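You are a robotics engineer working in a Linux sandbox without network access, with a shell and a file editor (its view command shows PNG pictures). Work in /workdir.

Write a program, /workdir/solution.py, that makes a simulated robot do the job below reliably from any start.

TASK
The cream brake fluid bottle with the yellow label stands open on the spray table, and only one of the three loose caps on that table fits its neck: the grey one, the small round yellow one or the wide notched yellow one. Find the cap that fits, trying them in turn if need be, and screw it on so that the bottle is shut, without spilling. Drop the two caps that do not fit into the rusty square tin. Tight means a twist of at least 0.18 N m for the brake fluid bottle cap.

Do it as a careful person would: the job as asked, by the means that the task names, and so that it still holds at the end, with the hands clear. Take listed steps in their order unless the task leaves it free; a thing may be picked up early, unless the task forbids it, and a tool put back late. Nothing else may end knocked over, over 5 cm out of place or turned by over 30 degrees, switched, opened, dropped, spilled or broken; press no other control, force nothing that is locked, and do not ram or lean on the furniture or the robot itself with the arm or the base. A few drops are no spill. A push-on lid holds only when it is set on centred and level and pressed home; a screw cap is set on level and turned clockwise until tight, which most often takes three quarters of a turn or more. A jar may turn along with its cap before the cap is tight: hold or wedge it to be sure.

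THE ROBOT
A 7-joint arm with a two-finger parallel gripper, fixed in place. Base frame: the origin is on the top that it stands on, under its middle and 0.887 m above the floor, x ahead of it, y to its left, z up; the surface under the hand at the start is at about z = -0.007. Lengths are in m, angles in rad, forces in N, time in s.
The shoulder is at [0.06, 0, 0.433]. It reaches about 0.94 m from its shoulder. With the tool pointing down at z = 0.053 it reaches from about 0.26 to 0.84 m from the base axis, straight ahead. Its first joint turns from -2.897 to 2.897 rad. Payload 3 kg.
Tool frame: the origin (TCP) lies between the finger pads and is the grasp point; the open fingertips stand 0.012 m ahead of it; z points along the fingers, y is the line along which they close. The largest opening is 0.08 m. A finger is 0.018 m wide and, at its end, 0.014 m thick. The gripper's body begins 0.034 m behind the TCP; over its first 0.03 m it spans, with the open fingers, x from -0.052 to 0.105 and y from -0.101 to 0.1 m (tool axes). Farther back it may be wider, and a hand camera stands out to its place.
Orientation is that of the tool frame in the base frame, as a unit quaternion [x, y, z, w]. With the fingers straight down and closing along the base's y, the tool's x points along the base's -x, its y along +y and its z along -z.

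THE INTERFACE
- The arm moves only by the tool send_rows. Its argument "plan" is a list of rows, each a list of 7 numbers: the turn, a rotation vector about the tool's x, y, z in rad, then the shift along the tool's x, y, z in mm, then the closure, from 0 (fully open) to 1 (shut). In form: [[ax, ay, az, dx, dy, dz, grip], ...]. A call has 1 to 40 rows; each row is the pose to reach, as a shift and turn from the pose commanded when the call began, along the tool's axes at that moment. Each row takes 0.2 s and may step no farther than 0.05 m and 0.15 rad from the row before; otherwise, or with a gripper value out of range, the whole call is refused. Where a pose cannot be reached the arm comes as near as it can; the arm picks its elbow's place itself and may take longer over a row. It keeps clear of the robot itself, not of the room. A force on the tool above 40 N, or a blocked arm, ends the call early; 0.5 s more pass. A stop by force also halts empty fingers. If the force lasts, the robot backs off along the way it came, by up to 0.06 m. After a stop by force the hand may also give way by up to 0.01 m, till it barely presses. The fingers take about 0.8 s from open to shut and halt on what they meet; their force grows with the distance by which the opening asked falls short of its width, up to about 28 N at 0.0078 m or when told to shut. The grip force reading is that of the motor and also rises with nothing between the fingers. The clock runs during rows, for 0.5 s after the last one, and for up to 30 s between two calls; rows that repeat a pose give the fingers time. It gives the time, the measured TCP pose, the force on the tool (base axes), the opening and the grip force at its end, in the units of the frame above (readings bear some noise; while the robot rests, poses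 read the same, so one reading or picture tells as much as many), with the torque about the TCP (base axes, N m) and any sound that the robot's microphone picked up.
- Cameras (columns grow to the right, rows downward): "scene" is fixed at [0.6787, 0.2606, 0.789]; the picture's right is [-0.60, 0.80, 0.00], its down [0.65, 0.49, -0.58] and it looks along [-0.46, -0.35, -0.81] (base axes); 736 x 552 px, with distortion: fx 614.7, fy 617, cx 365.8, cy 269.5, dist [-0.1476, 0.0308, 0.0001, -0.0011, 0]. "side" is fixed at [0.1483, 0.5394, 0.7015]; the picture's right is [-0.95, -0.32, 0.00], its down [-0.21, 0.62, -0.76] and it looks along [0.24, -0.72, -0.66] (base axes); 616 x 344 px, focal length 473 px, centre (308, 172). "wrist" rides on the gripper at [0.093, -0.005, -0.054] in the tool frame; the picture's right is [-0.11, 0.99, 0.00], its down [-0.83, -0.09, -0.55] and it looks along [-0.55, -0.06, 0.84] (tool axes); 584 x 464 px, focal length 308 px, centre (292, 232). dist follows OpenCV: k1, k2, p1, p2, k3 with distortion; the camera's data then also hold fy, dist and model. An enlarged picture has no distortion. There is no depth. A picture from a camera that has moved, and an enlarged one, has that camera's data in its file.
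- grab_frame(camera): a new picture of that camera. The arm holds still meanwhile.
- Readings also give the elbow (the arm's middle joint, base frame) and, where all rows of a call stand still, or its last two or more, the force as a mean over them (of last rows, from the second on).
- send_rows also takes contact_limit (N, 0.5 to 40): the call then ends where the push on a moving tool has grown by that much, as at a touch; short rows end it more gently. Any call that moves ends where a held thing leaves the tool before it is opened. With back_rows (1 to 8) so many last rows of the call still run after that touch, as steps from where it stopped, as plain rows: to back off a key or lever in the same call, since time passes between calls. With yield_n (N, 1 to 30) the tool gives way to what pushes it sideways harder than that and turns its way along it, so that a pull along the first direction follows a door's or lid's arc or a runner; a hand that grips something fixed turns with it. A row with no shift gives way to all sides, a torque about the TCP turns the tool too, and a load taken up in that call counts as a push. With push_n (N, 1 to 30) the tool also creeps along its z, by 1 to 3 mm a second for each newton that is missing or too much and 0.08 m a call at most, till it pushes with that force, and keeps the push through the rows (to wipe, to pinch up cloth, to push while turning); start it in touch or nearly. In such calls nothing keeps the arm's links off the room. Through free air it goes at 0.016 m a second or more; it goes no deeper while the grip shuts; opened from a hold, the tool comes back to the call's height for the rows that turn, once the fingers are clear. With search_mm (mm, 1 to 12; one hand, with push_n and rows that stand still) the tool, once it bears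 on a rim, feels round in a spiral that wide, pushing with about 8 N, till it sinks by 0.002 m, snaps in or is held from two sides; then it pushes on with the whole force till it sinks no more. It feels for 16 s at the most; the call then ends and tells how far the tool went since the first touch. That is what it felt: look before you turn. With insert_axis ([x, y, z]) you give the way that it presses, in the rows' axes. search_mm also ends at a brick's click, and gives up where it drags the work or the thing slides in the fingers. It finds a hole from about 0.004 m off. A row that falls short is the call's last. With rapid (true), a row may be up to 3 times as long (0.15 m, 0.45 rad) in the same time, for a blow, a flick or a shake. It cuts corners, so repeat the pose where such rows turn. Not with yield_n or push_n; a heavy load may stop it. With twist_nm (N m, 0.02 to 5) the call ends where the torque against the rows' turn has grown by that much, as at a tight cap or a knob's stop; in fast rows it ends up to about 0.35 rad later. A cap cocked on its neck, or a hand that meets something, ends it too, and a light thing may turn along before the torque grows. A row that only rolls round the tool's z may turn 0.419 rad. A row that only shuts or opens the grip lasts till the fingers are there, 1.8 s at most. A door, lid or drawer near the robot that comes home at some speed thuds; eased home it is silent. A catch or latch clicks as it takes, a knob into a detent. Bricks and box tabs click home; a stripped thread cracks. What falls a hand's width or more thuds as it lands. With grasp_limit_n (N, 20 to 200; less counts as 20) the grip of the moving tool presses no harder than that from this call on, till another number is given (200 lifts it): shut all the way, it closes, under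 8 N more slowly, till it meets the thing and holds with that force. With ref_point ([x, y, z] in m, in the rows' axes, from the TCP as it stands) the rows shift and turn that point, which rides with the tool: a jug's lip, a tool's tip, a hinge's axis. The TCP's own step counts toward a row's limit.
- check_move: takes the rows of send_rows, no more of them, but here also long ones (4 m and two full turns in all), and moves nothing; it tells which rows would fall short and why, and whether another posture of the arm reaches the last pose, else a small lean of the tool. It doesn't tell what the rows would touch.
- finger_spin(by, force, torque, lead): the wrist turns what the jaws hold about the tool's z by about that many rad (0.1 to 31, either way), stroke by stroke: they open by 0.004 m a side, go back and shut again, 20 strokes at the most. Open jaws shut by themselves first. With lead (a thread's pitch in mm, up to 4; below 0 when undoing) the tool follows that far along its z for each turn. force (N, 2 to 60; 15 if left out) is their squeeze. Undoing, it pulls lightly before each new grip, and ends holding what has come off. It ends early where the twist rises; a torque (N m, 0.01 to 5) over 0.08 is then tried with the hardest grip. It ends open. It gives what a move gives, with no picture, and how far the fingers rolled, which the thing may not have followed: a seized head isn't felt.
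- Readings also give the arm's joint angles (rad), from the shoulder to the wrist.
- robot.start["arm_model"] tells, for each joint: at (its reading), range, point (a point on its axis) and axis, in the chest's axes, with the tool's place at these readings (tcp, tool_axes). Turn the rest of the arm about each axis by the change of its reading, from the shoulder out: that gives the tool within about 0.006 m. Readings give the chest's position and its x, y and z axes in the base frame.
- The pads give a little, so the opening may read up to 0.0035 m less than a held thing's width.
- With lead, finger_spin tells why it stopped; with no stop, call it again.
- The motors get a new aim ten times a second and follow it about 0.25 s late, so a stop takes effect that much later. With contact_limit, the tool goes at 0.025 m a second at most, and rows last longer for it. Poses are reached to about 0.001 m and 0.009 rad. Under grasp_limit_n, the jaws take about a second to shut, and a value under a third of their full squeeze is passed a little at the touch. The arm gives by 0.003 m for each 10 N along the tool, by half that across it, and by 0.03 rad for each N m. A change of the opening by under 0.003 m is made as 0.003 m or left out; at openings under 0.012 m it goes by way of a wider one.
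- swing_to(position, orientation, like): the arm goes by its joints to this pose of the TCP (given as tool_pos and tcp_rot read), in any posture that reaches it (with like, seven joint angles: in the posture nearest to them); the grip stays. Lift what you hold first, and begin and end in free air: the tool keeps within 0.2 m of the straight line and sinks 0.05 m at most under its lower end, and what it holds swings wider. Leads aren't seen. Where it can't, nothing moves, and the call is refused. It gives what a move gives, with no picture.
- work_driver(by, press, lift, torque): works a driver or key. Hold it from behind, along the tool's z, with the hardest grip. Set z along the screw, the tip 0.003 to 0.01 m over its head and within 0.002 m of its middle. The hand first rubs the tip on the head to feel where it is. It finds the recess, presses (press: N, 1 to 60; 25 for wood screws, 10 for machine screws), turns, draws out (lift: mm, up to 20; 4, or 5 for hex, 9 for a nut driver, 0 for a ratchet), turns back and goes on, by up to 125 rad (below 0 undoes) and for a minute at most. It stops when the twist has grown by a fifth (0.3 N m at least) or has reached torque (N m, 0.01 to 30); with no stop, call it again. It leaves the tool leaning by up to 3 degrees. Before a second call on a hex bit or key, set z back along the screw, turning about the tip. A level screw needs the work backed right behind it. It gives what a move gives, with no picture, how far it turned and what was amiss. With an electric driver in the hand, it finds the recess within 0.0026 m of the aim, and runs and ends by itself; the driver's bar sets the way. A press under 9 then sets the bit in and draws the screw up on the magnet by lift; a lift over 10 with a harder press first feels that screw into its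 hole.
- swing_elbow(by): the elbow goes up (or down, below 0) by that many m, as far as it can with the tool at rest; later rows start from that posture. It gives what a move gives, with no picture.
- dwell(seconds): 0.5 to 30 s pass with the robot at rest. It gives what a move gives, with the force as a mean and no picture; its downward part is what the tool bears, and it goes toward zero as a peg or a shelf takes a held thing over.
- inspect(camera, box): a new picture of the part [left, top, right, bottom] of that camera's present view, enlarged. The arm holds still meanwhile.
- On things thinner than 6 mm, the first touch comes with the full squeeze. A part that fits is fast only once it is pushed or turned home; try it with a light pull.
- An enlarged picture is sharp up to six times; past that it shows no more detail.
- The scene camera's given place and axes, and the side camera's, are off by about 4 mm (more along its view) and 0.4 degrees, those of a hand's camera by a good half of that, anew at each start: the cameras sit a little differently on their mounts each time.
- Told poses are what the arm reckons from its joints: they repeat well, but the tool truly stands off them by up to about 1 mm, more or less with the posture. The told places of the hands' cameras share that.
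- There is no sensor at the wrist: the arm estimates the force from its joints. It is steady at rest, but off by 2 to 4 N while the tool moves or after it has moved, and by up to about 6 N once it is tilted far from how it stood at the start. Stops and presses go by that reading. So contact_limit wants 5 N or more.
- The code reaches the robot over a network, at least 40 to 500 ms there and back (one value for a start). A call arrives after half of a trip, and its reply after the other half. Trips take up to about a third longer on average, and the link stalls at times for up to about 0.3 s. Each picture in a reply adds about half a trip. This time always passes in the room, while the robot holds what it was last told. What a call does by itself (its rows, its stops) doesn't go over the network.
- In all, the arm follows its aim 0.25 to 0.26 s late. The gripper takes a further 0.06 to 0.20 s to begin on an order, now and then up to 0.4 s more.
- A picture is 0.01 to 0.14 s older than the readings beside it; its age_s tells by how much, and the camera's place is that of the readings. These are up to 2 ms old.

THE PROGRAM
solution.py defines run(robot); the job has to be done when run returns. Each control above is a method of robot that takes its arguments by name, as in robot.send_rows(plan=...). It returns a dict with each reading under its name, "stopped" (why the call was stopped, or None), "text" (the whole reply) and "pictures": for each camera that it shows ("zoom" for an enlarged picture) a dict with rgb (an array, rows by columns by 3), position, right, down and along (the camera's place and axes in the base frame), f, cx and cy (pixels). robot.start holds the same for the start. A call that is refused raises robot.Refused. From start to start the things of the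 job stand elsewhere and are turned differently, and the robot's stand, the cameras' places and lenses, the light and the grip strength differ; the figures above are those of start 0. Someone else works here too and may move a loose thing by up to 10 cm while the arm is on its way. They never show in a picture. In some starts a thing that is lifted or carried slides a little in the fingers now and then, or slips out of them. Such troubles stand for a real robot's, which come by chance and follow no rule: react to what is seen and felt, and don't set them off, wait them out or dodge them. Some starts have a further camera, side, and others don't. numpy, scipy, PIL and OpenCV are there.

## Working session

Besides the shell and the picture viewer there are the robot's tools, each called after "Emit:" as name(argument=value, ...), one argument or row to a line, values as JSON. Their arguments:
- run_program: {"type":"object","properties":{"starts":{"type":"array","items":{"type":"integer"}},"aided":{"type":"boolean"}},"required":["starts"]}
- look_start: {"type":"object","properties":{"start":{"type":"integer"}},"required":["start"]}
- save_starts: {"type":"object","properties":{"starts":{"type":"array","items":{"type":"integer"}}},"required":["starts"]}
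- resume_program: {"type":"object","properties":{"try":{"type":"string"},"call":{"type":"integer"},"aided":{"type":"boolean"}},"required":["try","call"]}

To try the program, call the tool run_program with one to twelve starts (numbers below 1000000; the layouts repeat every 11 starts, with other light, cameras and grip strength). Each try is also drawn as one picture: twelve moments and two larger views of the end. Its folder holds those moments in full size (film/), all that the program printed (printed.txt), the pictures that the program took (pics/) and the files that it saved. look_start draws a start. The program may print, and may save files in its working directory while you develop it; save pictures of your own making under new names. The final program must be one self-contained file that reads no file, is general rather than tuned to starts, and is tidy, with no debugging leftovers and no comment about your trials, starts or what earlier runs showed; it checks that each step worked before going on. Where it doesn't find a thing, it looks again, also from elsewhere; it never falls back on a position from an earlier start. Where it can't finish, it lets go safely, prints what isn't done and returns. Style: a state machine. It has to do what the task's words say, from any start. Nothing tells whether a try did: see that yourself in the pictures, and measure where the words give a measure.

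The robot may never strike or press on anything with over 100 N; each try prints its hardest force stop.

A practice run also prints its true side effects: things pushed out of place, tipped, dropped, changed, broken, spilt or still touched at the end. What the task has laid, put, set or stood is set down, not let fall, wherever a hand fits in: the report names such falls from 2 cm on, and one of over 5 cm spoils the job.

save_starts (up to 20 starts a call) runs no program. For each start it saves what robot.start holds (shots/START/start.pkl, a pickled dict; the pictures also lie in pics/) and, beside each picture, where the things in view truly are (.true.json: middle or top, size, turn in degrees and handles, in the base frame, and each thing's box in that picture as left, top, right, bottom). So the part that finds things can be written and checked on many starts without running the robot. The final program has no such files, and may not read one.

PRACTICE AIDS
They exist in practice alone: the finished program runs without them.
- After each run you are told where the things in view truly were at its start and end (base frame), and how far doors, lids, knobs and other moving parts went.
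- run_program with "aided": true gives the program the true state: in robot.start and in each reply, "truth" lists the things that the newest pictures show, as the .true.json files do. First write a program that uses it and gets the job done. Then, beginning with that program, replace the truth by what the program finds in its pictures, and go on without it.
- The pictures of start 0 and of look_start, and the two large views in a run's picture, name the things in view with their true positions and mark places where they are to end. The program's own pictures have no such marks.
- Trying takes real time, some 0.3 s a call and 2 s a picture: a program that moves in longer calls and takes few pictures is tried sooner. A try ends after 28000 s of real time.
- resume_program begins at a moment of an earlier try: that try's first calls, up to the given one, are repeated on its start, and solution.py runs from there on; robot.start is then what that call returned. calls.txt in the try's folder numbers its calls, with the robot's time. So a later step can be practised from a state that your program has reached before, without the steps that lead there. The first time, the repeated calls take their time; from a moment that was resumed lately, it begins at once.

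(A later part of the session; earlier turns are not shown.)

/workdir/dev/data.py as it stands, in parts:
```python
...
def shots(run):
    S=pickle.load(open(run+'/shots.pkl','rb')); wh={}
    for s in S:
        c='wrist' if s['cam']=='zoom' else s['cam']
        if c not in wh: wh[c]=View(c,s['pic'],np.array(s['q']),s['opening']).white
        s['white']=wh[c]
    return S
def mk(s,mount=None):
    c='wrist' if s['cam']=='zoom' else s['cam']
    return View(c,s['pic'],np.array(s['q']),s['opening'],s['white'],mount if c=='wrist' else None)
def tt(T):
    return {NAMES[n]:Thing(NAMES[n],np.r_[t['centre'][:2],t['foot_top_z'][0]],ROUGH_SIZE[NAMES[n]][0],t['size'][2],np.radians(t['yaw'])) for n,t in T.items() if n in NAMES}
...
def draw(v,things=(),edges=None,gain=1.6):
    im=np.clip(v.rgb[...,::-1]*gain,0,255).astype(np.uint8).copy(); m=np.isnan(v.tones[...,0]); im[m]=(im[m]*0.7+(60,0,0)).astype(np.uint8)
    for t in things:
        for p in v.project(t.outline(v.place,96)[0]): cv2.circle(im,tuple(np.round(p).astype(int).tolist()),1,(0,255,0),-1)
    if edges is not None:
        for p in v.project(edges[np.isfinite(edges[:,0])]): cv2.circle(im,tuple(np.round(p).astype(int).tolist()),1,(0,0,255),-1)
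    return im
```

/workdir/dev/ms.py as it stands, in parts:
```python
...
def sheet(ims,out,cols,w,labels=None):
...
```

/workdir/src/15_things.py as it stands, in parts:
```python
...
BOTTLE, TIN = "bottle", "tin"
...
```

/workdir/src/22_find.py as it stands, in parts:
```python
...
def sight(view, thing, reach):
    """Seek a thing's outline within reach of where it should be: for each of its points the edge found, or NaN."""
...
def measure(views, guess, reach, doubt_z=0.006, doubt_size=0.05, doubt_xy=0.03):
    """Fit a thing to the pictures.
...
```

```bash
cd /workdir && cat src/22_find.py src/30_world.py
```

```text
# ---------------------------------------------------------------- finding things by their outlines

def contrast(kind):
    """The mix of tones that rises outward across the outline of this kind of thing."""
    return np.array((0, 1, 0.5) if kind == GREY else (0, 0, -1) if kind in CAPS else (1, 0, 0), np.float32)


def votes(view, kind, points, normals, margin):
    """From -1 to 1 for each point of an outline: how well the tones of the top and of its background suit a kind."""
    tops = points * (1, 1, 0) + points[..., 2].max(initial=-1) * UP
    inner, outer = view.at(tops - margin * normals), view.at(points + margin * normals)
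    rise = (outer - inner) @ contrast(kind)
    if kind == GREY:
        suits = ramp(rise, 0.0, 0.13) * ramp(np.abs(inner[..., RED]), 0.17, 0.09)
    elif kind in CAPS:
        suits = ramp(rise, 0.06, 0.3) * ramp(rise / np.maximum(inner[..., YELLOW], 0.01), 0.2, 0.5)
    else:
        suits = ramp(rise, -0.04, 0.4) * (ramp(inner[..., RED], -0.04, 0.08) if kind == TIN else 1)
    return 2 * suits - 1


def candidates(views, like, reach):
    """The likeliest places over the table, within reach of its foot, for a thing like this one."""
    kind, middle = like.kind, like.foot
    step, margin = {TIN: (0.008, 0.01), BOTTLE: (0.004, 0.004)}.get(kind, (0.004, 0.006))
    feet = grid(middle, reach, step)
    free = ndimage.uniform_filter(table_share(views, feet), round(0.3 / step)) > 0.15
    free &= stand_gap(feet + min(like.height, 0.08) * UP) > like.radius / 2
    free &= (np.linalg.norm(feet - middle, axis=-1) < reach) & (feet[..., 0] > POST[0])
    yaws = np.radians(np.arange(0, 90, 15 if kind == TIN else 90))
    total, weight = np.zeros((2, len(yaws), *free.shape))
    for view, (layer, yaw) in itertools.product(views, enumerate(yaws)):
        points, normals = replace(like, foot=feet[free], yaw=yaw).outline(view.place, 16)
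        cast = votes(view, kind, points, normals, margin)
        if kind == BOTTLE:      # its cream shoulder is, like the grey cap, less red than the table
            cast = np.hstack([cast, 0.4 + 0.6 * votes(view, GREY, points + 0.02 * normals - 0.045 * UP, normals, 0.012)])
        maps = np.zeros((2, *free.shape))
        maps[:, free] = np.nan_to_num(cast).mean(axis=1), np.isfinite(cast).mean(axis=1)
        leeway = 2 * round(0.004 * (1 + (not view.on_hand) + (kind not in CAPS)) / step) + 1
        maps = ndimage.maximum_filter(maps, (1, leeway, leeway)) * (1.0 if view.on_hand else 0.6)
        total[layer] += maps[0]
        weight[layer] += maps[1]
    chance = np.where(free, ndimage.uniform_filter(total / (weight + 0.7), (1, 3, 3)), -1)
    found, least = [], max(0.12, 0.6 * chance.max())
    while len(found) < 3 and chance.max() > least:
        layer, row, column = np.unravel_index(chance.argmax(), chance.shape)
        found.append((chance.max(), replace(like, foot=feet[row, column], yaw=yaws[layer])))
        chance[:, np.linalg.norm(feet - feet[row, column], axis=-1) < 8 * step] = -1
    return found


def sight(view, thing, reach):
    """Seek a thing's outline within reach of where it should be: for each of its points the edge found, or NaN."""
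    points, normals = thing.outline(view.place, 96)
    margin = min(0.3 * thing.radius, 0.008)
    shifts = grid(np.zeros(3), reach, margin / 3)
    cast = np.dstack([votes(view, thing.kind, points[::2] + shifts[..., None, :], normals[::2], part * margin)
                      for part in (0.3, 0.6, 1)])
    scores = ndimage.gaussian_filter(seen_mean(cast, -1, 0.3 * cast.shape[-1]), 0.6)
    best = np.unravel_index(np.argmax(scores - 0.1 * dot(shifts, shifts) / reach ** 2), scores.shape)
    offsets = np.linspace(-margin, margin, 81)
    lines = (points + shifts[best])[:, None] + offsets[:, None] * normals[:, None]
    slopes = ndimage.gaussian_filter(view.at(lines) @ contrast(thing.kind), (1.5, 6) if thing.kind == GREY else (0.6, 2.5),
                                     order=(0, 1), mode=("wrap", "nearest"), truncate=2.5)
    steepest = np.nan_to_num(slopes * (1 - 0.5 * (offsets / margin) ** 2), nan=-1).argmax(axis=1)
    edges = lines[np.arange(len(lines)), steepest]
    suits = np.fmax(*(votes(view, thing.kind, edges, normals, part * margin) for part in (0.25, 0.7))) > -0.1
    return np.where((suits & np.isfinite(slopes[:, 28:-28]).all(axis=1))[:, None], edges, np.nan)


def adjust(guess, thing, sightings, doubts):
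    """Robust least squares: bring a thing's outline onto the edges seen, letting the cameras sit off a little.

    doubts tell how far the foot's x, y, z, the radius, the height and the yaw may lie from the guess.
    Gives the thing, for each camera by how much it sits off, and for each sighting the share of edges that agree.
    """
    cameras = {view.camera: view.doubts for view, _ in sightings}
    spread = np.concatenate([doubts, *cameras.values()])
    rows, misses = [], []
    for view, edges in sightings:
        points, normals = thing.outline(view.place, len(edges))
        across = unit(np.cross(edges - view.place, np.cross(UP, normals)))
        on_top = points[:, 2] > thing.foot[2]
        pixel = np.linalg.norm(thing.top - view.place) / view.focal[0]
        across /= (0.6 * pixel + np.where(on_top & (thing.kind != NOTCHED), 0.0001, 0.001))[:, None]
        own = np.c_[across, dot(across, normals), across[:, 2] * on_top, dot(across, np.cross(UP, points - thing.foot))]
        mount = np.c_[-across @ view.holder, np.cross(across, points - view.place) @ view.holder]
        rows.append(np.hstack([own] + [mount * (camera == view.camera) for camera in cameras]) * spread)
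        misses.append(dot(across, edges - points) + own @ (thing.measures - guess.measures))
    shown = np.isfinite(misses)
    rows, misses = np.array(rows)[shown], np.array(misses)[shown]
    change = np.zeros(len(spread))
    for scale in np.geomspace(30, 1, 12):
        weights = 0.1 / (1 + ((misses - rows @ change) / scale) ** 2)
        change = np.linalg.solve(rows.T * weights @ rows + np.eye(len(spread)), rows.T * weights @ misses)
    agree = np.zeros(shown.shape)
    agree[shown] = np.abs(misses - rows @ change) < 2
    measures, *mounts = (change * spread).reshape(-1, 6)
    measures += guess.measures
    return Thing(thing.kind, measures[:3], *measures[3:]), dict(zip(cameras, mounts)), agree.mean(axis=1), change


def measure(views, guess, reach, doubt_z=0.006, doubt_size=0.05, doubt_xy=0.03):
    """Fit a thing to the pictures.

    Gives how many whole outlines' worth of edges agree, the thing, and by how much the hand's camera sits off.
    """
    doubts = (doubt_xy, doubt_xy, doubt_z, doubt_size * guess.radius, doubt_size * guess.height, 0.2)
    thing = guess
    for _ in range(2):
        sightings = [(view, sight(view, thing, reach * (1 if view.on_hand else 1.5))) for view in views]
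        thing, mounts, agree, change = adjust(guess, thing, sightings, doubts)
    measure.info=(np.round([np.isfinite(e[:,0]).mean() for _,e in sightings],2),agree.round(2),np.linalg.norm(change))
    return np.sum(agree ** 2), thing, mounts.get("wrist")


def find(views, like, reach, **doubts):
    """Search the pictures for a thing like this one. Gives how sure the best find is, and the thing."""
    best = 0.0, like
    for chance, guess in candidates(views, like, reach):
        sure, thing, _ = measure(views, guess, 0.012, **doubts)
        best = max(best, (chance * sure, thing), key=lambda pair: pair[0])
    return best

# ---------------------------------------------------------------- free space and plans

OPEN = 0.08
TRAVEL_HEIGHT = 0.215


class World:
    """What is known of the table and all that stands on it."""

    def __init__(self):
        self.level = 0.0
        self.borders = []
        self.things = {}
        self.bare = self.clutter = np.zeros((0, 3))

    def gaps(self, points, without=None):
        """Distance of points from the robot's stand, the room and the things, less what each of them needs."""
        gaps = [stand_gap(points) - 0.002]
        height = points[..., 2] - self.level
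        for normal, distance in self.borders[:1]:       # the wall, which may carry ducts and shelves higher up
            gaps.append(distance - points @ normal - np.interp(height, (0.38, 0.45, 0.68, 0.75), (0.025, 0.065, 0.065, 0.175)))
        for normal, distance in self.borders[1:]:       # furniture may stand a little beyond the table's ends
            gaps.append(np.maximum(distance + 0.045 - points @ normal, height - 0.45))
        for kind, thing in self.things.items():
            if kind != without:
                gaps.append(thing.gap(points) - {BOTTLE: 0.01, TIN: 0.006}.get(kind, 0.002))
        return np.minimum.reduce(gaps)

    def clutter_gap(self, points):
        """Distance of points from the low things that are no part of the job."""
        if not len(self.clutter):
            return np.ones(points.shape[:-1])
        level_gap = cKDTree(self.clutter[:, :2]).query(points[..., :2], distance_upper_bound=0.1)[0]
        return np.maximum(np.minimum(level_gap, 0.1) - 0.003, points[..., 2] - self.level - 0.038)

    def clearance(self, q, opening, without=None):
        """Least room about the whole arm at postures q; below zero where it meets something or a joint's end."""
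        q = np.atleast_2d(q)
        shape = arm_shape(opening)
        link, radius = shape[:, 0], shape[:, 4]
        centres = ball_centres(q, shape)
        body, far = link < 2, link > 3
        around = (self.gaps(centres[:, ~body], without) - radius[~body]).min(axis=1)
        far &= radius > 0.0055
        apart = np.linalg.norm(centres[:, body, None] - centres[:, None, far], axis=-1)
        own = (apart - radius[body, None] - radius[far]).min(axis=(1, 2)) - 0.015
        low = (centres[..., 2] - radius).min(axis=1) < self.level - 0.002
        strained = np.any((q < JOINT_LOW - 0.02) | (q > JOINT_HIGH + 0.02), axis=1) | (q[:, 5] > 2.1)
        return np.where(low | strained, -1.0, np.minimum(around, own))


def awkwardness(q, q_now):
    """Cost of a posture: the way there, a dropped elbow, a twisted forearm, joints near their ends."""
    slack = np.minimum(q - JOINT_LOW, JOINT_HIGH - q).min(axis=-1)
    way = np.abs(q - q_now) @ (0.3, 0.3, 0.3, 0.2, 0.2, 0.2, 0.05)
    droop = np.sin(q[..., 1]) * np.sin(q[..., 2])
    return way + 3 * droop ** 2 + 0.15 * q[..., 2] ** 2 + 0.1 * q[..., 4] ** 2 + 2 * ramp(slack, 0.15, 0.0)


def trace(q, poses):
    """The postures (steps, n, 7) that the arm takes from q along straight ways through these poses."""
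    path = np.atleast_2d(q)[None]
    for place, axes in poses:
        origins, frames = link_frames(path[-1, 0])
        way = max(np.linalg.norm(place - origins[0, 6]) / 0.015, np.linalg.norm(rotvec(axes @ frames[0, 6].T)) / 0.12)
        path = np.concatenate([path, follow(path[-1], place, axes, int(way) + 1)])
    return path


def entry_posture(world, q_now, poses, opening, without=None):
    """The cost and the best posture at the first pose from which the arm gets through all of them."""
    q = postures(*poses[-1])
    q = q[np.abs(q[:, 2]) < 1.7]
    q = q[world.clearance(q, opening, without) > 0] if len(q) else q
    if not len(q):
        return np.inf, None
    path = trace(q[::len(q) // 24 + 1], poses[-2::-1])
    room = world.clearance(path.reshape(-1, 7), opening, without).reshape(path.shape[:2])
    slack = np.minimum(path - JOINT_LOW, JOINT_HIGH - path).min(axis=(0, 2))
    jerk = np.abs(np.diff(path, axis=0, prepend=path[:1])).max(axis=(0, 2))
    cost = (awkwardness(path, q_now) + ramp(room, 0.03, 0)).mean(axis=0) + 3 * jerk + 0.4 * path[-1, :, 4] ** 2
    cost[(room.min(axis=0) <= 0) | (slack < 0.02) | (jerk > 0.35)] = np.inf
    return cost.min(), path[-1, cost.argmin()]


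def joint_route(world, start, goal, opening, shun=None):
    """Postures to swing through from start to goal, clear of all; shun is a thing not to carry a cap over."""
    def fault(route):
        q = np.vstack([np.linspace(a, b, int(np.abs(b - a).max() / 0.06) + 2) for a, b in zip(route, route[1:])])
        room = world.clearance(q, opening)
        tool = link_frames(q)[0][:, 6]
        lack = min(0.025, 0.8 * room[0], 0.8 * room[-1], room[0] - 0.001) - room.min()
        dip = min(tool[0, 2], tool[-1, 2], world.level + TRAVEL_HEIGHT) - 0.015 - tool[:, 2].min()
        over = np.mean(shun.gap(tool * (1, 1, 0) + shun.foot[2] * UP) < 0.03) if shun else 0
        return max(lack, dip, 0), np.linalg.norm(np.diff(q, axis=0), axis=1).sum() + 10 * over

    best = [start, goal]
    least = fault(best)
    dice = np.random.default_rng(0)
    for spread in (0.15, 0.3, 0.5):
        if least[0] == 0 and least[1] < np.linalg.norm(goal - start) + 4 * spread - 0.59:
            break
        for _ in range(25):
            bulge = dice.normal(0, spread, 7) + dice.normal(0, spread / 3, (2, 7))
            route = [start, *(np.linspace(start, goal, 5)[[1, 3]] + bulge * (0.3, 1, 0.5, 1, 0.5, 1, 0.2)), goal]
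            best, least = min((best, least), (route, fault(route)), key=lambda pair: pair[1])
    return best[1:] if least[0] < 0.012 else None


@dataclass
class Grasp:
    """A way to a cap: down from high to hover, where the camera sees it, and on until the fingers flank it."""
    axes: np.ndarray
    offset: np.ndarray      # of the TCP from the cap's foot
    back: np.ndarray        # from the grasp to the hover pose
    rise: np.ndarray        # from the hover pose to the high one
    opening: float
    lean: float
    square: bool            # upright and on the cap's middle, as is needed to screw it on
    entry: np.ndarray = None

    def poses(self, cap):
        place = cap.foot + self.offset
        return [(place + self.back + self.rise, self.axes), (place + self.back, self.axes), (place, self.axes)]


def fingertip_drop(lean):
    """How far the fingers reach down below the TCP."""
    return 0.012 * np.cos(lean) + 0.009 * np.abs(np.sin(lean))


def hand_room(world, cap, places, axes, opening):
    """Room about the hand alone at these poses: from what it must not touch, and from the clutter."""
    hand = arm_shape(opening)
    hand = hand[hand[:, 0] == 6]
    centres = places[..., None, :] + np.einsum("...ij,bj->...bi", axes, hand[:, 1:4])
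    return ((world.gaps(centres, cap.kind) - hand[:, 4]).min(axis=-1),
            (world.clutter_gap(centres) - hand[:, 4]).min(axis=-1))


def grasps(world, q_now, cap, square=False):
    """The grasps that the arm can make on a cap, the best first.

    In a tight spot the hand leans about the line of its fingers, or pinches the cap short of its middle.
    """
    opening = min(OPEN, 2 * cap.radius + 0.016)
    leans = np.radians([0] if square else [0, 5, -5, 10, -10, 15, -15, 20, -20, 25, -25, 30, 35, 40, 45, 50])
    side, lean, short = np.array(list(itertools.product(
        np.radians(np.arange(0, 360, 7.5)), leans, [0] if square else [0, 0.004, 0.009, 0.014, 0.019]))).T
    axes = turn(heading(side - np.pi / 2) * lean[:, None]) @ turn(np.outer(side, UP)) @ hand_down(0.0)
    offset = np.outer(fingertip_drop(lean) + np.where(np.abs(lean) < 0.3, 0.0025, 0.001), UP)
    offset -= heading(side) * (short * np.sign(lean))[:, None]
    room, tidy = hand_room(world, cap, cap.foot + offset, axes, opening)
    outward = unit((cap.foot - SHOULDER) * (1, 1, 0))
    cost = (1.5 * np.abs(lean) + 0.3 * (lean != 0) + 200 * short + 3 * (short > 0.005) + 2 * ramp(room, 0.015, 0)
            + 0.5 * ramp(room, 0.05, 0) + 3 * ramp(tidy, 0.006, -0.004) + 0.1 * heading(side) @ outward)
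    for index in [i for i in np.argsort(cost) if room[i] > 0][:150]:
        away = -heading(side[index]) * np.sign(lean[index])
        for back in (-axes[index][:, 2], unit(UP + 2 * away), UP)[:3 if lean[index] else 1]:
            options = []
            for out in (0.0, 0.05, 0.1, 0.15):
                rise = (TRAVEL_HEIGHT - offset[index, 2] - 0.06 * back[2]) * UP + out * outward
                grasp = Grasp(axes[index], offset[index], 0.06 * back, rise, opening, lean[index],
                              square=not lean[index])
                high, hover, low = (place for place, _ in grasp.poses(cap))
                way = np.vstack([np.linspace(low, hover, 8), np.linspace(hover, high, 12)])
                if hand_room(world, cap, way, grasp.axes, opening)[0].min() >= min(0.6 * room[index], 0.008):
                    strain, grasp.entry = entry_posture(world, q_now, grasp.poses(cap), opening, cap.kind)
                    options.append((strain + 5 * out, out, grasp))
            if options and np.isfinite(min(options)[0]):
                yield min(options)[2]
                break


def station(world, q_now, top, bottom, opening, without, spans=(0.0,), axes=hand_down(0.0)):
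    """How the hand can come straight down from top to bottom and there turn clockwise by one of the spans.

    Gives the posture at the top, the tool's axes (these, turned about the vertical) and the first span with room.
    """
    for span in spans:
        options = []
        for side in np.radians(np.arange(0, 360, 15)):
            turned = [turn(UP * (side - angle)) @ axes for angle in np.unique([0, span / 2, span])]
            poses = [(top, turned[0])] + [(bottom, each) for each in turned]
            strain, entry = entry_posture(world, q_now, poses, opening, without)
            options.append((strain, side, entry, turned[0]))
        if np.isfinite(min(options)[0]):
            return *min(options)[2:], span
    raise Setback(f"there is no room for the hand over the {without}")


def lookout(world, q_now, bearing, low):
    """A posture from which the hand's camera overlooks the table at this bearing, or None."""
    for reach, height, lean in ((0.38, 0.42, 0.35), (0.35, 0.42, 0.26), (0.38, 0.3, 0.1), (0.31, 0.34, 0.0))[2 * low:]:
        place = SHOULDER * (1, 1, 0) + reach * heading(bearing) + height * UP
        strain, q = entry_posture(world, q_now, [(place, hand_down(bearing, lean, bearing + np.pi))], OPEN)
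        if np.isfinite(strain) and World().clearance(q, OPEN)[0] > 0.02:
            return q
    return None
```

```bash
cd /workdir && cat src/40_arm.py dev/spy.py dev/harness.py dev/data.py dev/ms.py dev/src.py dev/common.py
```

```text
# ---------------------------------------------------------------- the robot

GIVE = np.array([0.00015, 0.00015, 0.0003])     # of the upright hand, in m for each N


class Setback(Exception):
    """A step did not go as planned."""


class Arm:
    """The robot's calls, with its newest readings."""

    def __init__(self, robot):
        self.robot = robot
        self.grip = 0.0
        self.whites = {}
        self.mount = None
        self.take(robot.start)
        self.first_views = {camera: self.view(camera, picture) for camera, picture in robot.start["pictures"].items()}
        self.first_place, self.first_axes = self.place, self.axes

    def take(self, reply):
        """Note a reply's readings; False if the call was stopped."""
        self.q = np.array(reply["joint angles"], float)
        self.place = np.array(reply["tool_pos"], float)
        self.axes = Rotation.from_quat(reply["tcp_rot"]).as_matrix()
        self.opening = reply["opening"]
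        self.force = np.array(reply.get("mean force", reply["force"]), float)
        self.twist = reply["wrist_torque"][2]
        return not reply["stopped"]

    @property
    def upright(self):
        return hand_down(np.arctan2(self.axes[1, 0], self.axes[0, 0]))

    def send(self, rows, **options):
        """Rows are turns and shifts (m) along the tool's axes."""
        plan = [[*(np.asarray(row) * (1, 1, 1, 1000, 1000, 1000)).tolist(), self.grip] for row in rows]
        return self.take(self.robot.send_rows(plan=plan, **options))

    def go(self, place, axes=None, pace=0.025, **options):
        """Go straight to a pose; False if something stopped the tool."""
        spin = np.zeros(3) if axes is None else rotvec(self.axes.T @ axes)
        shift = (place - self.place) @ self.axes
        count = min(int(max(np.linalg.norm(shift) / pace, np.linalg.norm(spin) / 0.14)) + 1, 40)
        return self.send(np.linspace(np.zeros(6), np.r_[spin, shift], count + 1)[1:], **options)

    def reach(self, place, axes=None, **options):
        if not self.go(place, axes, **options) or np.linalg.norm(place - self.place) > 0.005:
            raise Setback("the hand did not get where it was sent")

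    def roll(self, angle, **options):
        count = int(abs(angle) / 0.3) + 1
        return self.send([(0, 0, angle * (k + 1) / count, 0, 0, 0) for k in range(count)], **options)

    def stay(self, count=1, **options):
        return self.send(np.zeros((count, 6)), **options)

    def jaws(self, opening):
        self.grip = float(np.clip(1 - opening / OPEN, 0, 1))
        self.stay()

    def bear(self, force, roll=0.0):
        """Roll the upright hand while easing it toward this downward force and away from sideways load."""
        shift = 0.5 * GIVE * (self.force - force * UP)
        spin = 0.7 * rotvec(self.axes.T @ self.upright) + (0, 0, roll)
        rows = np.linspace(np.zeros(6), np.r_[spin, shift @ self.axes], int(np.linalg.norm(spin) / 0.12) + 2)[1:]
        return self.send(np.vstack([rows, rows[[-1] * 3]]))

    def swing(self, goal):
        """Go to a posture by the joints, or, where that is refused, in rows along the same way."""
        pieces = int(np.max(np.abs(goal - self.q) * (1, 1.5, 1, 1.5, 1, 1, 0.3))) + 1
        stages = np.linspace(self.q, goal, pieces + 1)
        for before, q in zip(stages, stages[1:]):
            origins, frames = link_frames(np.linspace(before, q, 4)[1:])
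            quaternion = Rotation.from_matrix(frames[-1, 6]).as_quat()
            try:
                free = self.take(self.robot.swing_to(position=origins[-1, 6].tolist(), orientation=quaternion.tolist(),
                                                     like=q.tolist()))
            except self.robot.Refused:
                free = all(self.go(place, axes, contact_limit=15) for place, axes in zip(origins[:, 6], frames[:, 6]))
            if not free:
                raise Setback("the arm was stopped on its way")

    def view(self, camera, picture):
        mount = self.mount if camera == "wrist" else None
        view = View(camera, picture, self.q, self.opening, self.whites.get(camera), mount)
        self.whites[camera] = view.white
        return view

    def look(self, camera="wrist"):
        return self.view(camera, self.robot.grab_frame(camera=camera)["pictures"][camera])

    def look_from_afar(self):
        return [self.look(camera) for camera in self.first_views if camera != "wrist"]

    def look_closer(self, point):
        """The hand camera's enlarged picture of what lies about this point."""
        view = self.first_views["wrist"]
        around = (point - self.place) @ self.axes + CUBE * (0.028, 0.028, 0.008)
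        pixels = view.project(self.first_place + around @ self.first_axes.T).clip(0, view.rgb.shape[1::-1])
        box = np.r_[pixels.min(axis=0), pixels.max(axis=0)].round().astype(int).tolist()
        return self.view("wrist", self.robot.inspect(camera="wrist", box=box)["pictures"]["zoom"])

import pickle, time
_LOG=open('log.txt','w')
def log(*a): print(_SPY[0].n if _SPY else '',*a,file=_LOG,flush=True)
_SPY=[]
Thing.__repr__=lambda t:'<%s %s>'%(t.kind[:5],np.round(t.measures*(1000,1000,1000,1000,1000,57.3),1))
np.set_printoptions(precision=4,suppress=True,linewidth=200)
NAMES={'brake fluid bottle':BOTTLE,'rusty brush tin':TIN,'brake fluid bottle cap':SMALL,'oil filler cap':NOTCHED,'reservoir cap':GREY}
class Spy:
    def __init__(s,robot):
        _SPY.append(s); s.job=None; s._r=robot; s.start=robot.start; s.Refused=robot.Refused; s.T={}; s.shots=[]; s.tag='start'; s.last=robot.start; s.n=0; s.note(robot.start)
    def note(s,r):
        if 'tool_pos' in r: s.last=r
        for t in r.get('truth',[]): 
            o=s.T.get(t['name'])
            if o and np.linalg.norm(np.array(o['centre'])-t['centre'])>0.004 and t['centre'][2]<0.09 and s.last['opening']>0.056: log('   MOVED',t['name'],o['centre'],t['centre'],t.get('tilt'),'at',s.tag)
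            s.T[t['name']]=t
        for k,p in r.get('pictures',{}).items():
            s.shots.append(dict(n=s.n,tag=s.tag,cam=k,pic=p,q=s.last['joint angles'],opening=s.last['opening'],place=s.last['tool_pos'],rot=s.last['tcp_rot'],T=dict(s.T),mount=None if not s.job or s.job.arm.mount is None else s.job.arm.mount.copy()))
    def __getattr__(s,name):
        def call(**kw):
            s.n+=1
            r=getattr(s._r,name)(**kw); s.note(r)
            if r['stopped'] or 'sound' in r['text'] or 'reach' in r['text']: log('   call',s.n,name,[l for l in r['text'].split('\n') if l.startswith('stopped') or 'sound' in l or 'reach' in l][:3], r.get('tool_pos'))
            if name=='swing_to' and np.abs(np.array(kw['like'])-r['joint angles']).max()>0.3: log('   swing off',np.array(kw['like']),r['joint angles'])
            return r
        return call


def run(robot):
    if NOSIDE: robot.start['pictures'].pop('side',None)
    spy=Spy(robot); job=spy.job=Job(spy)
    def wrap(name):
        f=getattr(job,name)
        def g(*a):
            spy.tag=name+' '+(job.todo[0] if job.todo else '')
            log('==',spy.tag,*a,'t=%.0f'%spy.last['clock'])
            if name=='note': print('setback:',*a)
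            return f(*a)
        setattr(job,name,g)
    for n in 'survey gauge pick put_down seat take_hold screw tighten drop recover let_go note'.split(): wrap(n)
    HOOK(job,spy)
    try: job.run()
    finally:
        log('END t=%.0f'%spy.last['clock'],job.undone); pickle.dump(spy.shots,open('shots.pkl','wb'))
NOSIDE=False
def HOOK(job,spy): pass
from src import *
import pickle,glob,time,sys
from ms import sheet
def shots(run):
    S=pickle.load(open(run+'/shots.pkl','rb')); wh={}
    for s in S:
        c='wrist' if s['cam']=='zoom' else s['cam']
        if c not in wh: wh[c]=View(c,s['pic'],np.array(s['q']),s['opening']).white
        s['white']=wh[c]
    return S
def mk(s,mount=None):
    c='wrist' if s['cam']=='zoom' else s['cam']
    return View(c,s['pic'],np.array(s['q']),s['opening'],s['white'],mount if c=='wrist' else None)
def tt(T):
    return {NAMES[n]:Thing(NAMES[n],np.r_[t['centre'][:2],t['foot_top_z'][0]],ROUGH_SIZE[NAMES[n]][0],t['size'][2],np.radians(t['yaw'])) for n,t in T.items() if n in NAMES}
OLD=[f'/workdir/runs/021_start{i}' for i in (12,14,15,16,17,19,21)]+['/workdir/runs/017_start0','/workdir/runs/017_start7']
def survey(run):
    S=shots(run); last=max(i for i,s in enumerate(S[:16]) if s['tag'].lower()=='survey')
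    return [mk(s) for s in S[:last+1]],tt({**S[min(len(S)-1,last+17)]['T'],**S[last]['T']}),S[last]['T']
def draw(v,things=(),edges=None,gain=1.6):
    im=np.clip(v.rgb[...,::-1]*gain,0,255).astype(np.uint8).copy(); m=np.isnan(v.tones[...,0]); im[m]=(im[m]*0.7+(60,0,0)).astype(np.uint8)
    for t in things:
        for p in v.project(t.outline(v.place,96)[0]): cv2.circle(im,tuple(np.round(p).astype(int).tolist()),1,(0,255,0),-1)
    if edges is not None:
        for p in v.project(edges[np.isfinite(edges[:,0])]): cv2.circle(im,tuple(np.round(p).astype(int).tolist()),1,(0,0,255),-1)
    return im
import sys,cv2,numpy as np,pickle,re
def sheet(ims,out,cols,w,labels=None):
    L=[]
    for i,im in enumerate(ims):
        h=int(w*0.795); s=min(w/im.shape[1],h/im.shape[0]); im=cv2.resize(im,None,fx=s,fy=s,interpolation=cv2.INTER_AREA if s<1 else cv2.INTER_CUBIC)
        c=np.zeros((h,w,3),np.uint8); c[:im.shape[0],:im.shape[1]]=im[:h,:w]
        if labels: cv2.putText(c,labels[i],(3,14),0,0.5,(0,255,0),1)
        L.append(c)
    while len(L)%cols: L.append(np.zeros_like(L[0]))
    cv2.imwrite(out,np.vstack([np.hstack(L[i:i+cols]) for i in range(0,len(L),cols)]))
if __name__=='__main__':
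    pat,cam,cols,w=sys.argv[1],sys.argv[2],int(sys.argv[3]),int(sys.argv[4]); ims=[];lab=[]
    for r in sys.argv[5:]:
        for i,s in enumerate(pickle.load(open(r+'/shots.pkl','rb'))):
            if re.match(pat,s['tag']) and re.match(cam,s['cam']): ims.append(s['pic']['rgb'][...,::-1].copy()); lab.append(f"{r.split('/')[-1]} {i} {s['tag']}")
    sheet(ims,'/workdir/dev/o.png',cols,w,lab)
import glob
for _f in sorted(glob.glob('/workdir/src/*.py')): exec(compile(open(_f).read(),_f,'exec'))
np.set_printoptions(precision=4,suppress=True,linewidth=200)
NAMES={'brake fluid bottle':BOTTLE,'rusty brush tin':TIN,'brake fluid bottle cap':SMALL,'oil filler cap':NOTCHED,'reservoir cap':GREY}
def true_world(T,wall):
    w=World(); w.level=T['brake fluid bottle']['foot_top_z'][0]; w.borders=[(heading(np.radians(wall[0])),wall[1])]
    cl=[]
    for n,t in T.items():
        if n in NAMES: w.things[NAMES[n]]=Thing(NAMES[n],np.r_[t['centre'][:2],w.level],t['size'][0]/2,t['size'][2],np.radians(t['yaw']))
        elif 'corners' in t:
            c=np.array(t['corners']); cl+=[c[0]+a*(c[1]-c[0])+b*(c[3]-c[0]) for a in np.linspace(0,1,12) for b in np.linspace(0,1,12)]
    w.clutter=np.array(cl).reshape(-1,3)
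    return w
import pickle, json, glob, numpy as np, cv2
def load(s): return pickle.load(open(f'/workdir/shots/{s}/start.pkl','rb'))
def truth(s):
    T={}
    for f in glob.glob(f'/workdir/shots/{s}/pics/*.true.json'):
        for t in json.load(open(f))['things']: T.setdefault(t['name'],t)
    return T
def project(p,X):
    X=np.asarray(X,float)-p['position']
    z=X@np.array(p['along']); x=X@np.array(p['right'])/z; y=X@np.array(p['down'])/z
    if 'dist' in p and p['dist'] is not None:
        k1,k2,p1,p2,k3=p['dist']; r2=x*x+y*y; g=1+k1*r2+k2*r2**2+k3*r2**3
        x,y=x*g+2*p1*x*y+p2*(r2+2*x*x), y*g+p1*(r2+2*y*y)+2*p2*x*y
    return np.stack([p['f']*x+p['cx'],p.get('fy',p['f'])*y+p['cy']],-1)
def ortho(p,z,x0,x1,y0,y1,res):
    xs=np.arange(x0,x1,res); ys=np.arange(y1,y0,-res)
    X,Y=np.meshgrid(xs,ys)
    uv=project(p,np.stack([X,Y,np.full_like(X,z)],-1)).astype(np.float32)
    return cv2.remap(p['rgb'][...,::-1].copy(),uv[...,0],uv[...,1],cv2.INTER_CUBIC)
def loadpic(path):
    p=json.load(open(path[:-4]+'.json')); p={k:(np.array(v) if isinstance(v,list) else v) for k,v in p.items()}
    p['rgb']=cv2.imread(path)[...,::-1].copy(); return p
LAY={int(k):v for k,v in json.load(open('/workdir/dev/lay.json')).items()}
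WALL={0:(-46,.57),1:(88.5,.6),2:(-92,.6),3:(-4.5,.61),4:(-1.5,.6),5:(-39.5,.585),6:(-47,.6),7:(-88,.52),8:(-5,.535),9:(-41,.605),10:(-49,.59)}
```

```bash
cd /workdir && cat runs/030_start13/log.txt | cut -c1-220; ls runs/030_start13
```

```text
0 == survey small yellow cap t=0
0 lookout -30.0 [-0.3353 -0.7068 -0.2151  2.8485 -0.2341  0.6481 -2.9745]
2 lookout 6.0 [ 0.181  -0.6969 -0.0912  2.8525 -0.0994  0.6357 -3.0707]
4 lookout -66.0 [-1.0756 -0.6969 -0.0912  2.8525 -0.0994  0.6357 -3.0707]
7 lookout -102.0 [-1.6482 -0.7008 -0.1532  2.8509 -0.1668  0.6406 -3.0226]
11 found tin 3.27 <tin [ 440.3 -324.7   -1.9   60.1  123.    55.4]>
11 found bottle 2.46 <bottl [ 190.8 -229.8   -1.3   10.2  143.2    0. ]>
11 found small yellow cap 5.19 <small [  28.2 -347.7   -0.8   16.8   13.7    0. ]>
11 found notched yellow cap 6.00 <notch [370.6 -44.2  -2.2  23.6  19.5   0. ]>
11 found grey cap 4.05 <grey  [  22.7 -217.5   -3.1   26.5   13.9   -0. ]>
11 == gauge small yellow cap t=17
17 watch tin 0.86 2.2
17 watch bottle 1.61 2.1
18 confirm 1.00 <bottl [ 188.5 -230.9    1.3   10.4  146.8   -0. ]>
32 gauge 6.18 <bottl [ 191.  -230.7   -1.6   11.4  142.4    0. ]> [ 2.5805  0.7456 -0.6325 -3.615   2.4373 -0.2156] (array([1., 1., 1., 1., 1., 1., 1.]), array([0.98, 0.74, 0.83, 1.  , 1.  , 1.  , 0.99]), np.float64(2.51
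32 == pick small yellow cap t=49
32 grasp 0.0 [0.     0.     0.0145] [-1.8137 -0.0895  0.1629  2.8867  0.0431  0.3435  0.0098]
38 watch tin 0.46 1.8
38 watch bottle 0.31 8.1
43 watch tin 0.61 2.1
43 watch bottle 0.17 3.1
44 confirm 0.98 <small [  27.5 -347.7   -1.6   16.8   13.5    0. ]>
46 close_in 1.00 <small [  27.2 -348.2   -2.5   16.7   13.5    0. ]> (array([1.]), array([1.]), np.float64(0.21300247965422223))
48 close_in 2.00 <small [  27.1 -349.7   -4.5   17.    13.4    0. ]> (array([1., 1.]), array([1., 1.]), np.float64(0.4432503258815586))
50 close_in 3.00 <small [  27.1 -349.6   -4.4   16.9   13.5    0. ]> (array([1., 1., 1.]), array([1., 1., 1.]), np.float64(0.12155856981832547))
52    call 52 send_rows ["stopped in row 10: the force on the tool changed by as much as was asked; the commanded pose now lies on the row's line, as far along as the tool got"] [0.0272, -0.3497, 0.0119]
52 touch False error 4.3 level -0.1 [ 1.3  1.1 -0.8]
55 closed 0.0331 [-0.6441  0.1661 14.8023]
58 == seat small yellow cap t=76
67 watch tin 0.38 1.8
67 watch bottle 1.57 0.2
68 confirm 1.00 <bottl [ 190.8 -230.7   -0.1   11.4  145.1    0. ]>
72 inhand 0.30 [-0.6441  0.     14.8023] [-0.4472  0.1548 14.6076]
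75    call 75 send_rows ["stopped in row 15: the force on the tool changed by as much as was asked; the commanded pose now lies on the row's line, as far along as the tool got"] [0.1908, -0.2307, 0.1529]
77 inhand 0.35 [-0.6441  0.     14.6076] [-0.6451  0.0133 14.7297]
77 peck 1.00 <bottl [ 190.7 -230.9   -0.1   11.4  145.1    0. ]> [0. 0. 0.] at [-0.4373 -0.1968  6.8384]
77 == screw small yellow cap t=104
109 == tighten small yellow cap t=158
167 twists [0.07 0.24 0.36 0.24] idle 0.083 0.048
175 shut 1.00 <small [ 192.  -229.   137.1   16.9   13.5    0. ]>
176 == pick notched yellow cap t=240
176 grasp 0.0 [0.     0.     0.0145] [-0.2402 -0.0564  0.1029  2.8419  0.0166  0.3558 -0.0221]
182 watch tin 0.67 5.6
182 watch bottle 0.46 2.2
187 watch tin 0.56 2.1
187 watch bottle 0.47 2.7
188 confirm 0.90 <notch [369.1 -43.5  -0.1  23.6  19.5  -0. ]>
190 closed 0.0515 [ 0.7737  0.1375 14.4967]
193 == drop notched yellow cap t=262
197 watch tin 0.74 0.1
197 watch bottle 1.26 3.4
198 confirm 0.26 <tin [ 440.3 -324.6   -0.1   60.1  123.    55.6]>
202    MOVED oil filler cap [0.44, -0.324, 0.106] [0.427, -0.362, 0.029] 121 at drop notched yellow cap
204 == pick grey cap t=274
204 grasp 0.0 [0.     0.     0.0145] [-0.0143  0.5567 -1.5247  2.7355  1.0356  0.6607  1.8622]
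211 watch tin 0.23 5.2
211 watch bottle 0.74 7.0
216 watch tin 0.41 3.6
216 watch bottle 0.46 6.0
217 confirm 1.00 <grey  [  22.3 -219.1   -0.1   26.5   13.9   -0. ]>
219 closed 0.0505 [-0.2798  0.7837 14.5056]
222 == drop grey cap t=297
228 watch tin 0.43 5.0
228 watch bottle 2.20 1.5
229 confirm 0.10 <tin [ 437.1 -322.4   -0.1   60.1  123.    52.6]>
229 == note grey cap the tin is not where it was t=302
229 == recover grey cap t=302
231 == survey grey cap t=307
233 lookout -16.0 [-0.1316 -0.3235 -0.165   2.8308 -0.1005  0.5322 -3.0707]
236 lookout 20.0 [ 0.4967 -0.3235 -0.165   2.8308 -0.1005  0.5322 -3.0707]
238 lookout -52.0 [-0.7599 -0.3235 -0.165   2.8308 -0.1005  0.5322 -3.0707]
241 lookout -88.0 [-1.3883 -0.3235 -0.165   2.8308 -0.1005  0.5322 -3.0707]
245 found tin 0.77 <tin [ 441.3 -321.7   -0.1   60.1  123.    56. ]>
245 found bottle 2.57 <bottl [ 190.7 -229.5   -0.1   11.4  145.1    0. ]>
245 found notched yellow cap 0.21 <notch [ 132.3 -480.5   -0.1   23.6   19.5    0. ]>
245 found grey cap 0.25 <grey  [704.6 111.2  -0.1  26.5  13.9  -0. ]>
245 == drop grey cap t=324
249 watch tin 0.58 3.0
249 watch bottle 1.26 3.7
250 confirm 0.40 <tin [ 439.2 -323.5   -0.1   60.1  123.    54.8]>
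254    MOVED reservoir cap [0.438, -0.322, 0.103] [0.437, -0.305, 0.009] 180 at drop grey cap
256 == survey  t=344
258 lookout -45.0 [-0.8326 -0.3204  0.0591  2.8316  0.0359  0.5301 -3.1669]
261 lookout -9.0 [-0.2043 -0.3204  0.0591  2.8316  0.0359  0.5301 -3.1669]
263 lookout 27.0 [ 0.424  -0.3204  0.0591  2.8316  0.0359  0.5301 -3.1669]
265 lookout -81.0 [-1.4609 -0.3204  0.0591  2.8316  0.0359  0.5301 -3.1669]
270 found tin 0.98 <tin [ 442.4 -321.7   -0.1   60.1  123.    55. ]>
270 found bottle 4.92 <bottl [ 190.6 -229.1   -0.1   11.4  145.1    0. ]>
270 found notched yellow cap 0.19 <notch [ 133.3 -480.8   -0.1   23.6   19.5    0. ]>
270 found grey cap 0.24 <grey  [704.1 111.7  -0.1  26.5  13.9   0. ]>
270 END t=357 {}
calls.txt
film
film.png
log.txt
pics
printed.txt
shots.pkl
solution.py
```

```bash
cd /workdir && cat runs/030_start12/log.txt | cut -c1-220
```

```text
0 == survey small yellow cap t=0
0 lookout 30.0 [ 0.5013 -0.6951  0.0326  2.8533  0.0355  0.6333 -3.1669]
3 lookout 66.0 [ 1.1297 -0.6951  0.0326  2.8533  0.0355  0.6333 -3.1669]
5 lookout 102.0 [ 1.9245 -0.7008 -0.1532  2.8509 -0.1668  0.6406 -3.0226]
7 lookout -6.0 [-0.0162 -0.6969 -0.0912  2.8525 -0.0994  0.6357 -3.0707]
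12 found tin 1.15 <tin [ 26.1 311.6   2.2  60.1 127.4  47.7]>
12 found bottle 4.12 <bottl [418.8 241.1   1.4  10.3 147.   -0. ]>
12 found small yellow cap 5.86 <small [422.3 382.2   4.9  16.7  13.7   0. ]>
12 found notched yellow cap 5.35 <notch [249.  210.2   2.9  23.8  19.6   0. ]>
12 found grey cap 4.60 <grey  [330.9 285.7   3.2  25.1  13.5  -0. ]>
12 == gauge small yellow cap t=19
18 watch tin 0.85 10.5
18 watch bottle 1.26 4.0
19 confirm 1.00 <bottl [422.5 248.1   3.2  10.5 149.8  -0. ]>
33 gauge 7.00 <bottl [419.9 242.    0.8  11.3 146.   -0. ]> [-2.7197  1.8467  0.4133 -3.1297 -0.3263 -0.7199] (array([1., 1., 1., 1., 1., 1., 1.]), array([1., 1., 1., 1., 1., 1., 1.]), np.float64(2.3938639811601776))
33 == pick small yellow cap t=47
33 grasp 0.0 [0.     0.     0.0145] [ 0.8936  0.2893 -0.0782  2.3079  0.043   0.5456 -0.0035]
37 watch tin 0.83 9.4
37 watch bottle 0.71 8.0
42 watch tin 0.87 8.8
42 watch bottle 0.63 8.5
43 confirm 1.00 <small [421.6 381.8   3.4  16.7  13.5   0. ]>
45 close_in 0.98 <small [422.3 382.1   2.9  16.8  13.4   0. ]> (array([1.]), array([0.99]), np.float64(0.20963607795266334))
47 close_in 2.00 <small [422.8 382.7   1.9  16.9  13.3   0. ]> (array([1., 1.]), array([1., 1.]), np.float64(0.2684038738685034))
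49 close_in 2.62 <small [422.8 382.5   2.2  16.9  13.1   0. ]> (array([1., 1., 1.]), array([1.  , 0.98, 0.81]), np.float64(0.21192933039462036))
51    call 51 send_rows ["stopped in row 19: the force on the tool changed by as much as was asked; the commanded pose now lies on the row's line, as far along as the tool got"] [0.4219, 0.3825, 0.0095]
51 touch False error -4.7 level -2.5 [-0.1  1.9  0.7]
54 closed 0.0329 [-0.576  -0.5013 14.6003]
57 == seat small yellow cap t=70
61 watch tin 0.67 8.9
61 watch bottle 1.37 0.4
62 confirm 1.00 <bottl [419.7 242.2  -2.5  11.3 144.6   0. ]>
66 inhand 0.37 [-0.576  -0.     14.6003] [-0.6187 -0.2291 14.6996]
69    call 69 send_rows ["stopped in row 16: the force on the tool changed by as much as was asked; the commanded pose now lies on the row's line, as far along as the tool got"] [0.4205, 0.2414, 0.1509]
71 inhand 0.37 [-0.576  -0.     14.6996] [-0.5765 -0.0114 14.8237]
71 peck 0.98 <bottl [419.8 242.2  -2.5  11.3 144.6  -0. ]> [0. 0. 0.] at [ 0.3926 -0.4319  5.8803]
71 == screw small yellow cap t=85
103 == tighten small yellow cap t=136
168 twists [0.02 0.13 0.28 0.19 0.2  0.24] idle 0.210 0.069
176 shut 1.00 <small [418.2 242.2 133.9  16.9  13.1  -0. ]>
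177 == pick notched yellow cap t=222
177 grasp 0.0 [0.     0.     0.0145] [ 0.78   -0.0036  0.0587  2.7828  0.0006  0.3625 -0.0781]
181 watch tin 0.78 8.3
181 watch bottle 2.28 2.0
186 watch tin 0.05 16.6
186 watch bottle 1.25 6.5
187 confirm 0.92 <notch [249.1 209.6  -2.5  23.8  19.6   0. ]>
189 closed 0.0495 [ 0.6634  0.0498 14.5987]
192 == drop notched yellow cap t=237
196 watch tin 0.37 2.0
196 watch bottle 1.26 6.0
197 confirm 0.26 <tin [ 25.1 310.5  -2.5  60.1 127.4  48.3]>
201    MOVED oil filler cap [0.026, 0.31, 0.108] [0.004, 0.308, 0.011] 1 at drop notched yellow cap
203 == pick grey cap t=249
203 grasp -0.2617993877991494 [0.     0.     0.0164] [ 1.671   0.2728 -0.7565  2.5979  0.1463  0.1403  0.5478]
209 watch tin 0.43 9.0
209 watch bottle 1.58 2.5
214 watch tin 0.16 11.8
214 watch bottle 1.24 4.4
215 confirm 0.98 <grey  [329.7 285.2  -2.5  25.1  13.5   0. ]>
217 closed 0.0511 [ 4.2589  0.6119 15.9372]
220 == drop grey cap t=267
224 watch tin 0.51 3.5
224 watch bottle 1.26 5.6
225 confirm 0.40 <tin [ 28.2 308.9  -2.5  60.1 127.4  47.7]>
229    MOVED reservoir cap [0.028, 0.308, 0.104] [0.065, 0.309, 0.01] 174 at drop grey cap
231 == survey  t=279
233 lookout 45.0 [ 0.7527 -0.6951  0.0326  2.8533  0.0355  0.6333 -3.1669]
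237 lookout 81.0 [ 1.381  -0.6951  0.0326  2.8533  0.0355  0.6333 -3.1669]
239 lookout 9.0 [ 0.1244 -0.6951  0.0326  2.8533  0.0355  0.6333 -3.1669]
242 lookout -27.0 [-0.504  -0.6951  0.0326  2.8533  0.0355  0.6333 -3.1669]
246 found tin 1.01 <tin [ 26.4 311.6  -2.5  60.1 127.4  45.6]>
246 found bottle 5.54 <bottl [419.  242.7  -2.5  11.3 144.6  -0. ]>
246 found notched yellow cap 0.26 <notch [203.5 467.6  -2.5  23.8  19.6   0. ]>
246 found grey cap 0.39 <grey  [359.9 466.5  -2.5  25.1  13.5   0. ]>
246 END t=295 {}
```

```bash
cd /workdir && cat > dev/q1.py <<'E'
from data import *
ims=[];lab=[]
for run in sys.argv[1:]:
    S=shots(run)
    for i,s in enumerate(S):
        if s['tag'].startswith('drop') and s['cam']=='wrist' and S[i-1]['cam']!='wrist' and S[i-1]['tag']==s['tag']:
            v=mk(s,s['mount']); t=tt(s['T'])[TIN]
            e=sight(v,t,0.012)
            sure,t2,_=measure([v],t,0.012,doubt_z=0.0001,doubt_size=0.0005)
            print(run,i,sure,measure.info,t.measures,t2.measures)
            ims.append(draw(v,[t],e)); lab.append(f'{run[-7:]} {i} {sure:.2f}')
sheet(ims,'/workdir/dev/o.png',3,500,lab)
E
python3 dev/q1.py runs/030_start1[23]
```

```text
runs/030_start12 48 0.40375434027777773 (array([0.92]), array([0.64]), np.float64(0.061393701876929656)) [ 0.027  0.31  -0.002  0.06   0.125 -0.733] [ 0.0261  0.3114 -0.002   0.06    0.125  -0.7306]
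runs/030_start12 59 0.34027777777777785 (array([0.96]), array([0.58]), np.float64(0.054337732200882664)) [ 0.027  0.31  -0.002  0.06   0.125 -0.733] [ 0.0277  0.31   -0.002   0.06    0.125  -0.734 ]
runs/030_start13 48 0.2197265625 (array([0.96]), array([0.47]), np.float64(0.18695702039630024)) [ 0.439  -0.324   0.      0.06    0.125  -0.6109] [ 0.4402 -0.3235  0.      0.06    0.125  -0.5956]
runs/030_start13 59 0.10427517361111112 (array([0.85]), array([0.32]), np.float64(0.2383773061960668)) [ 0.439  -0.324   0.      0.06    0.125  -0.6109] [ 0.4383 -0.3224  0.      0.06    0.125  -0.64  ]
runs/030_start13 71 0.3525390625 (array([0.81]), array([0.59]), np.float64(0.2636723502352297)) [ 0.439  -0.324   0.      0.06    0.125  -0.6109] [ 0.4395 -0.3239 -0.      0.06    0.125  -0.6211]
```

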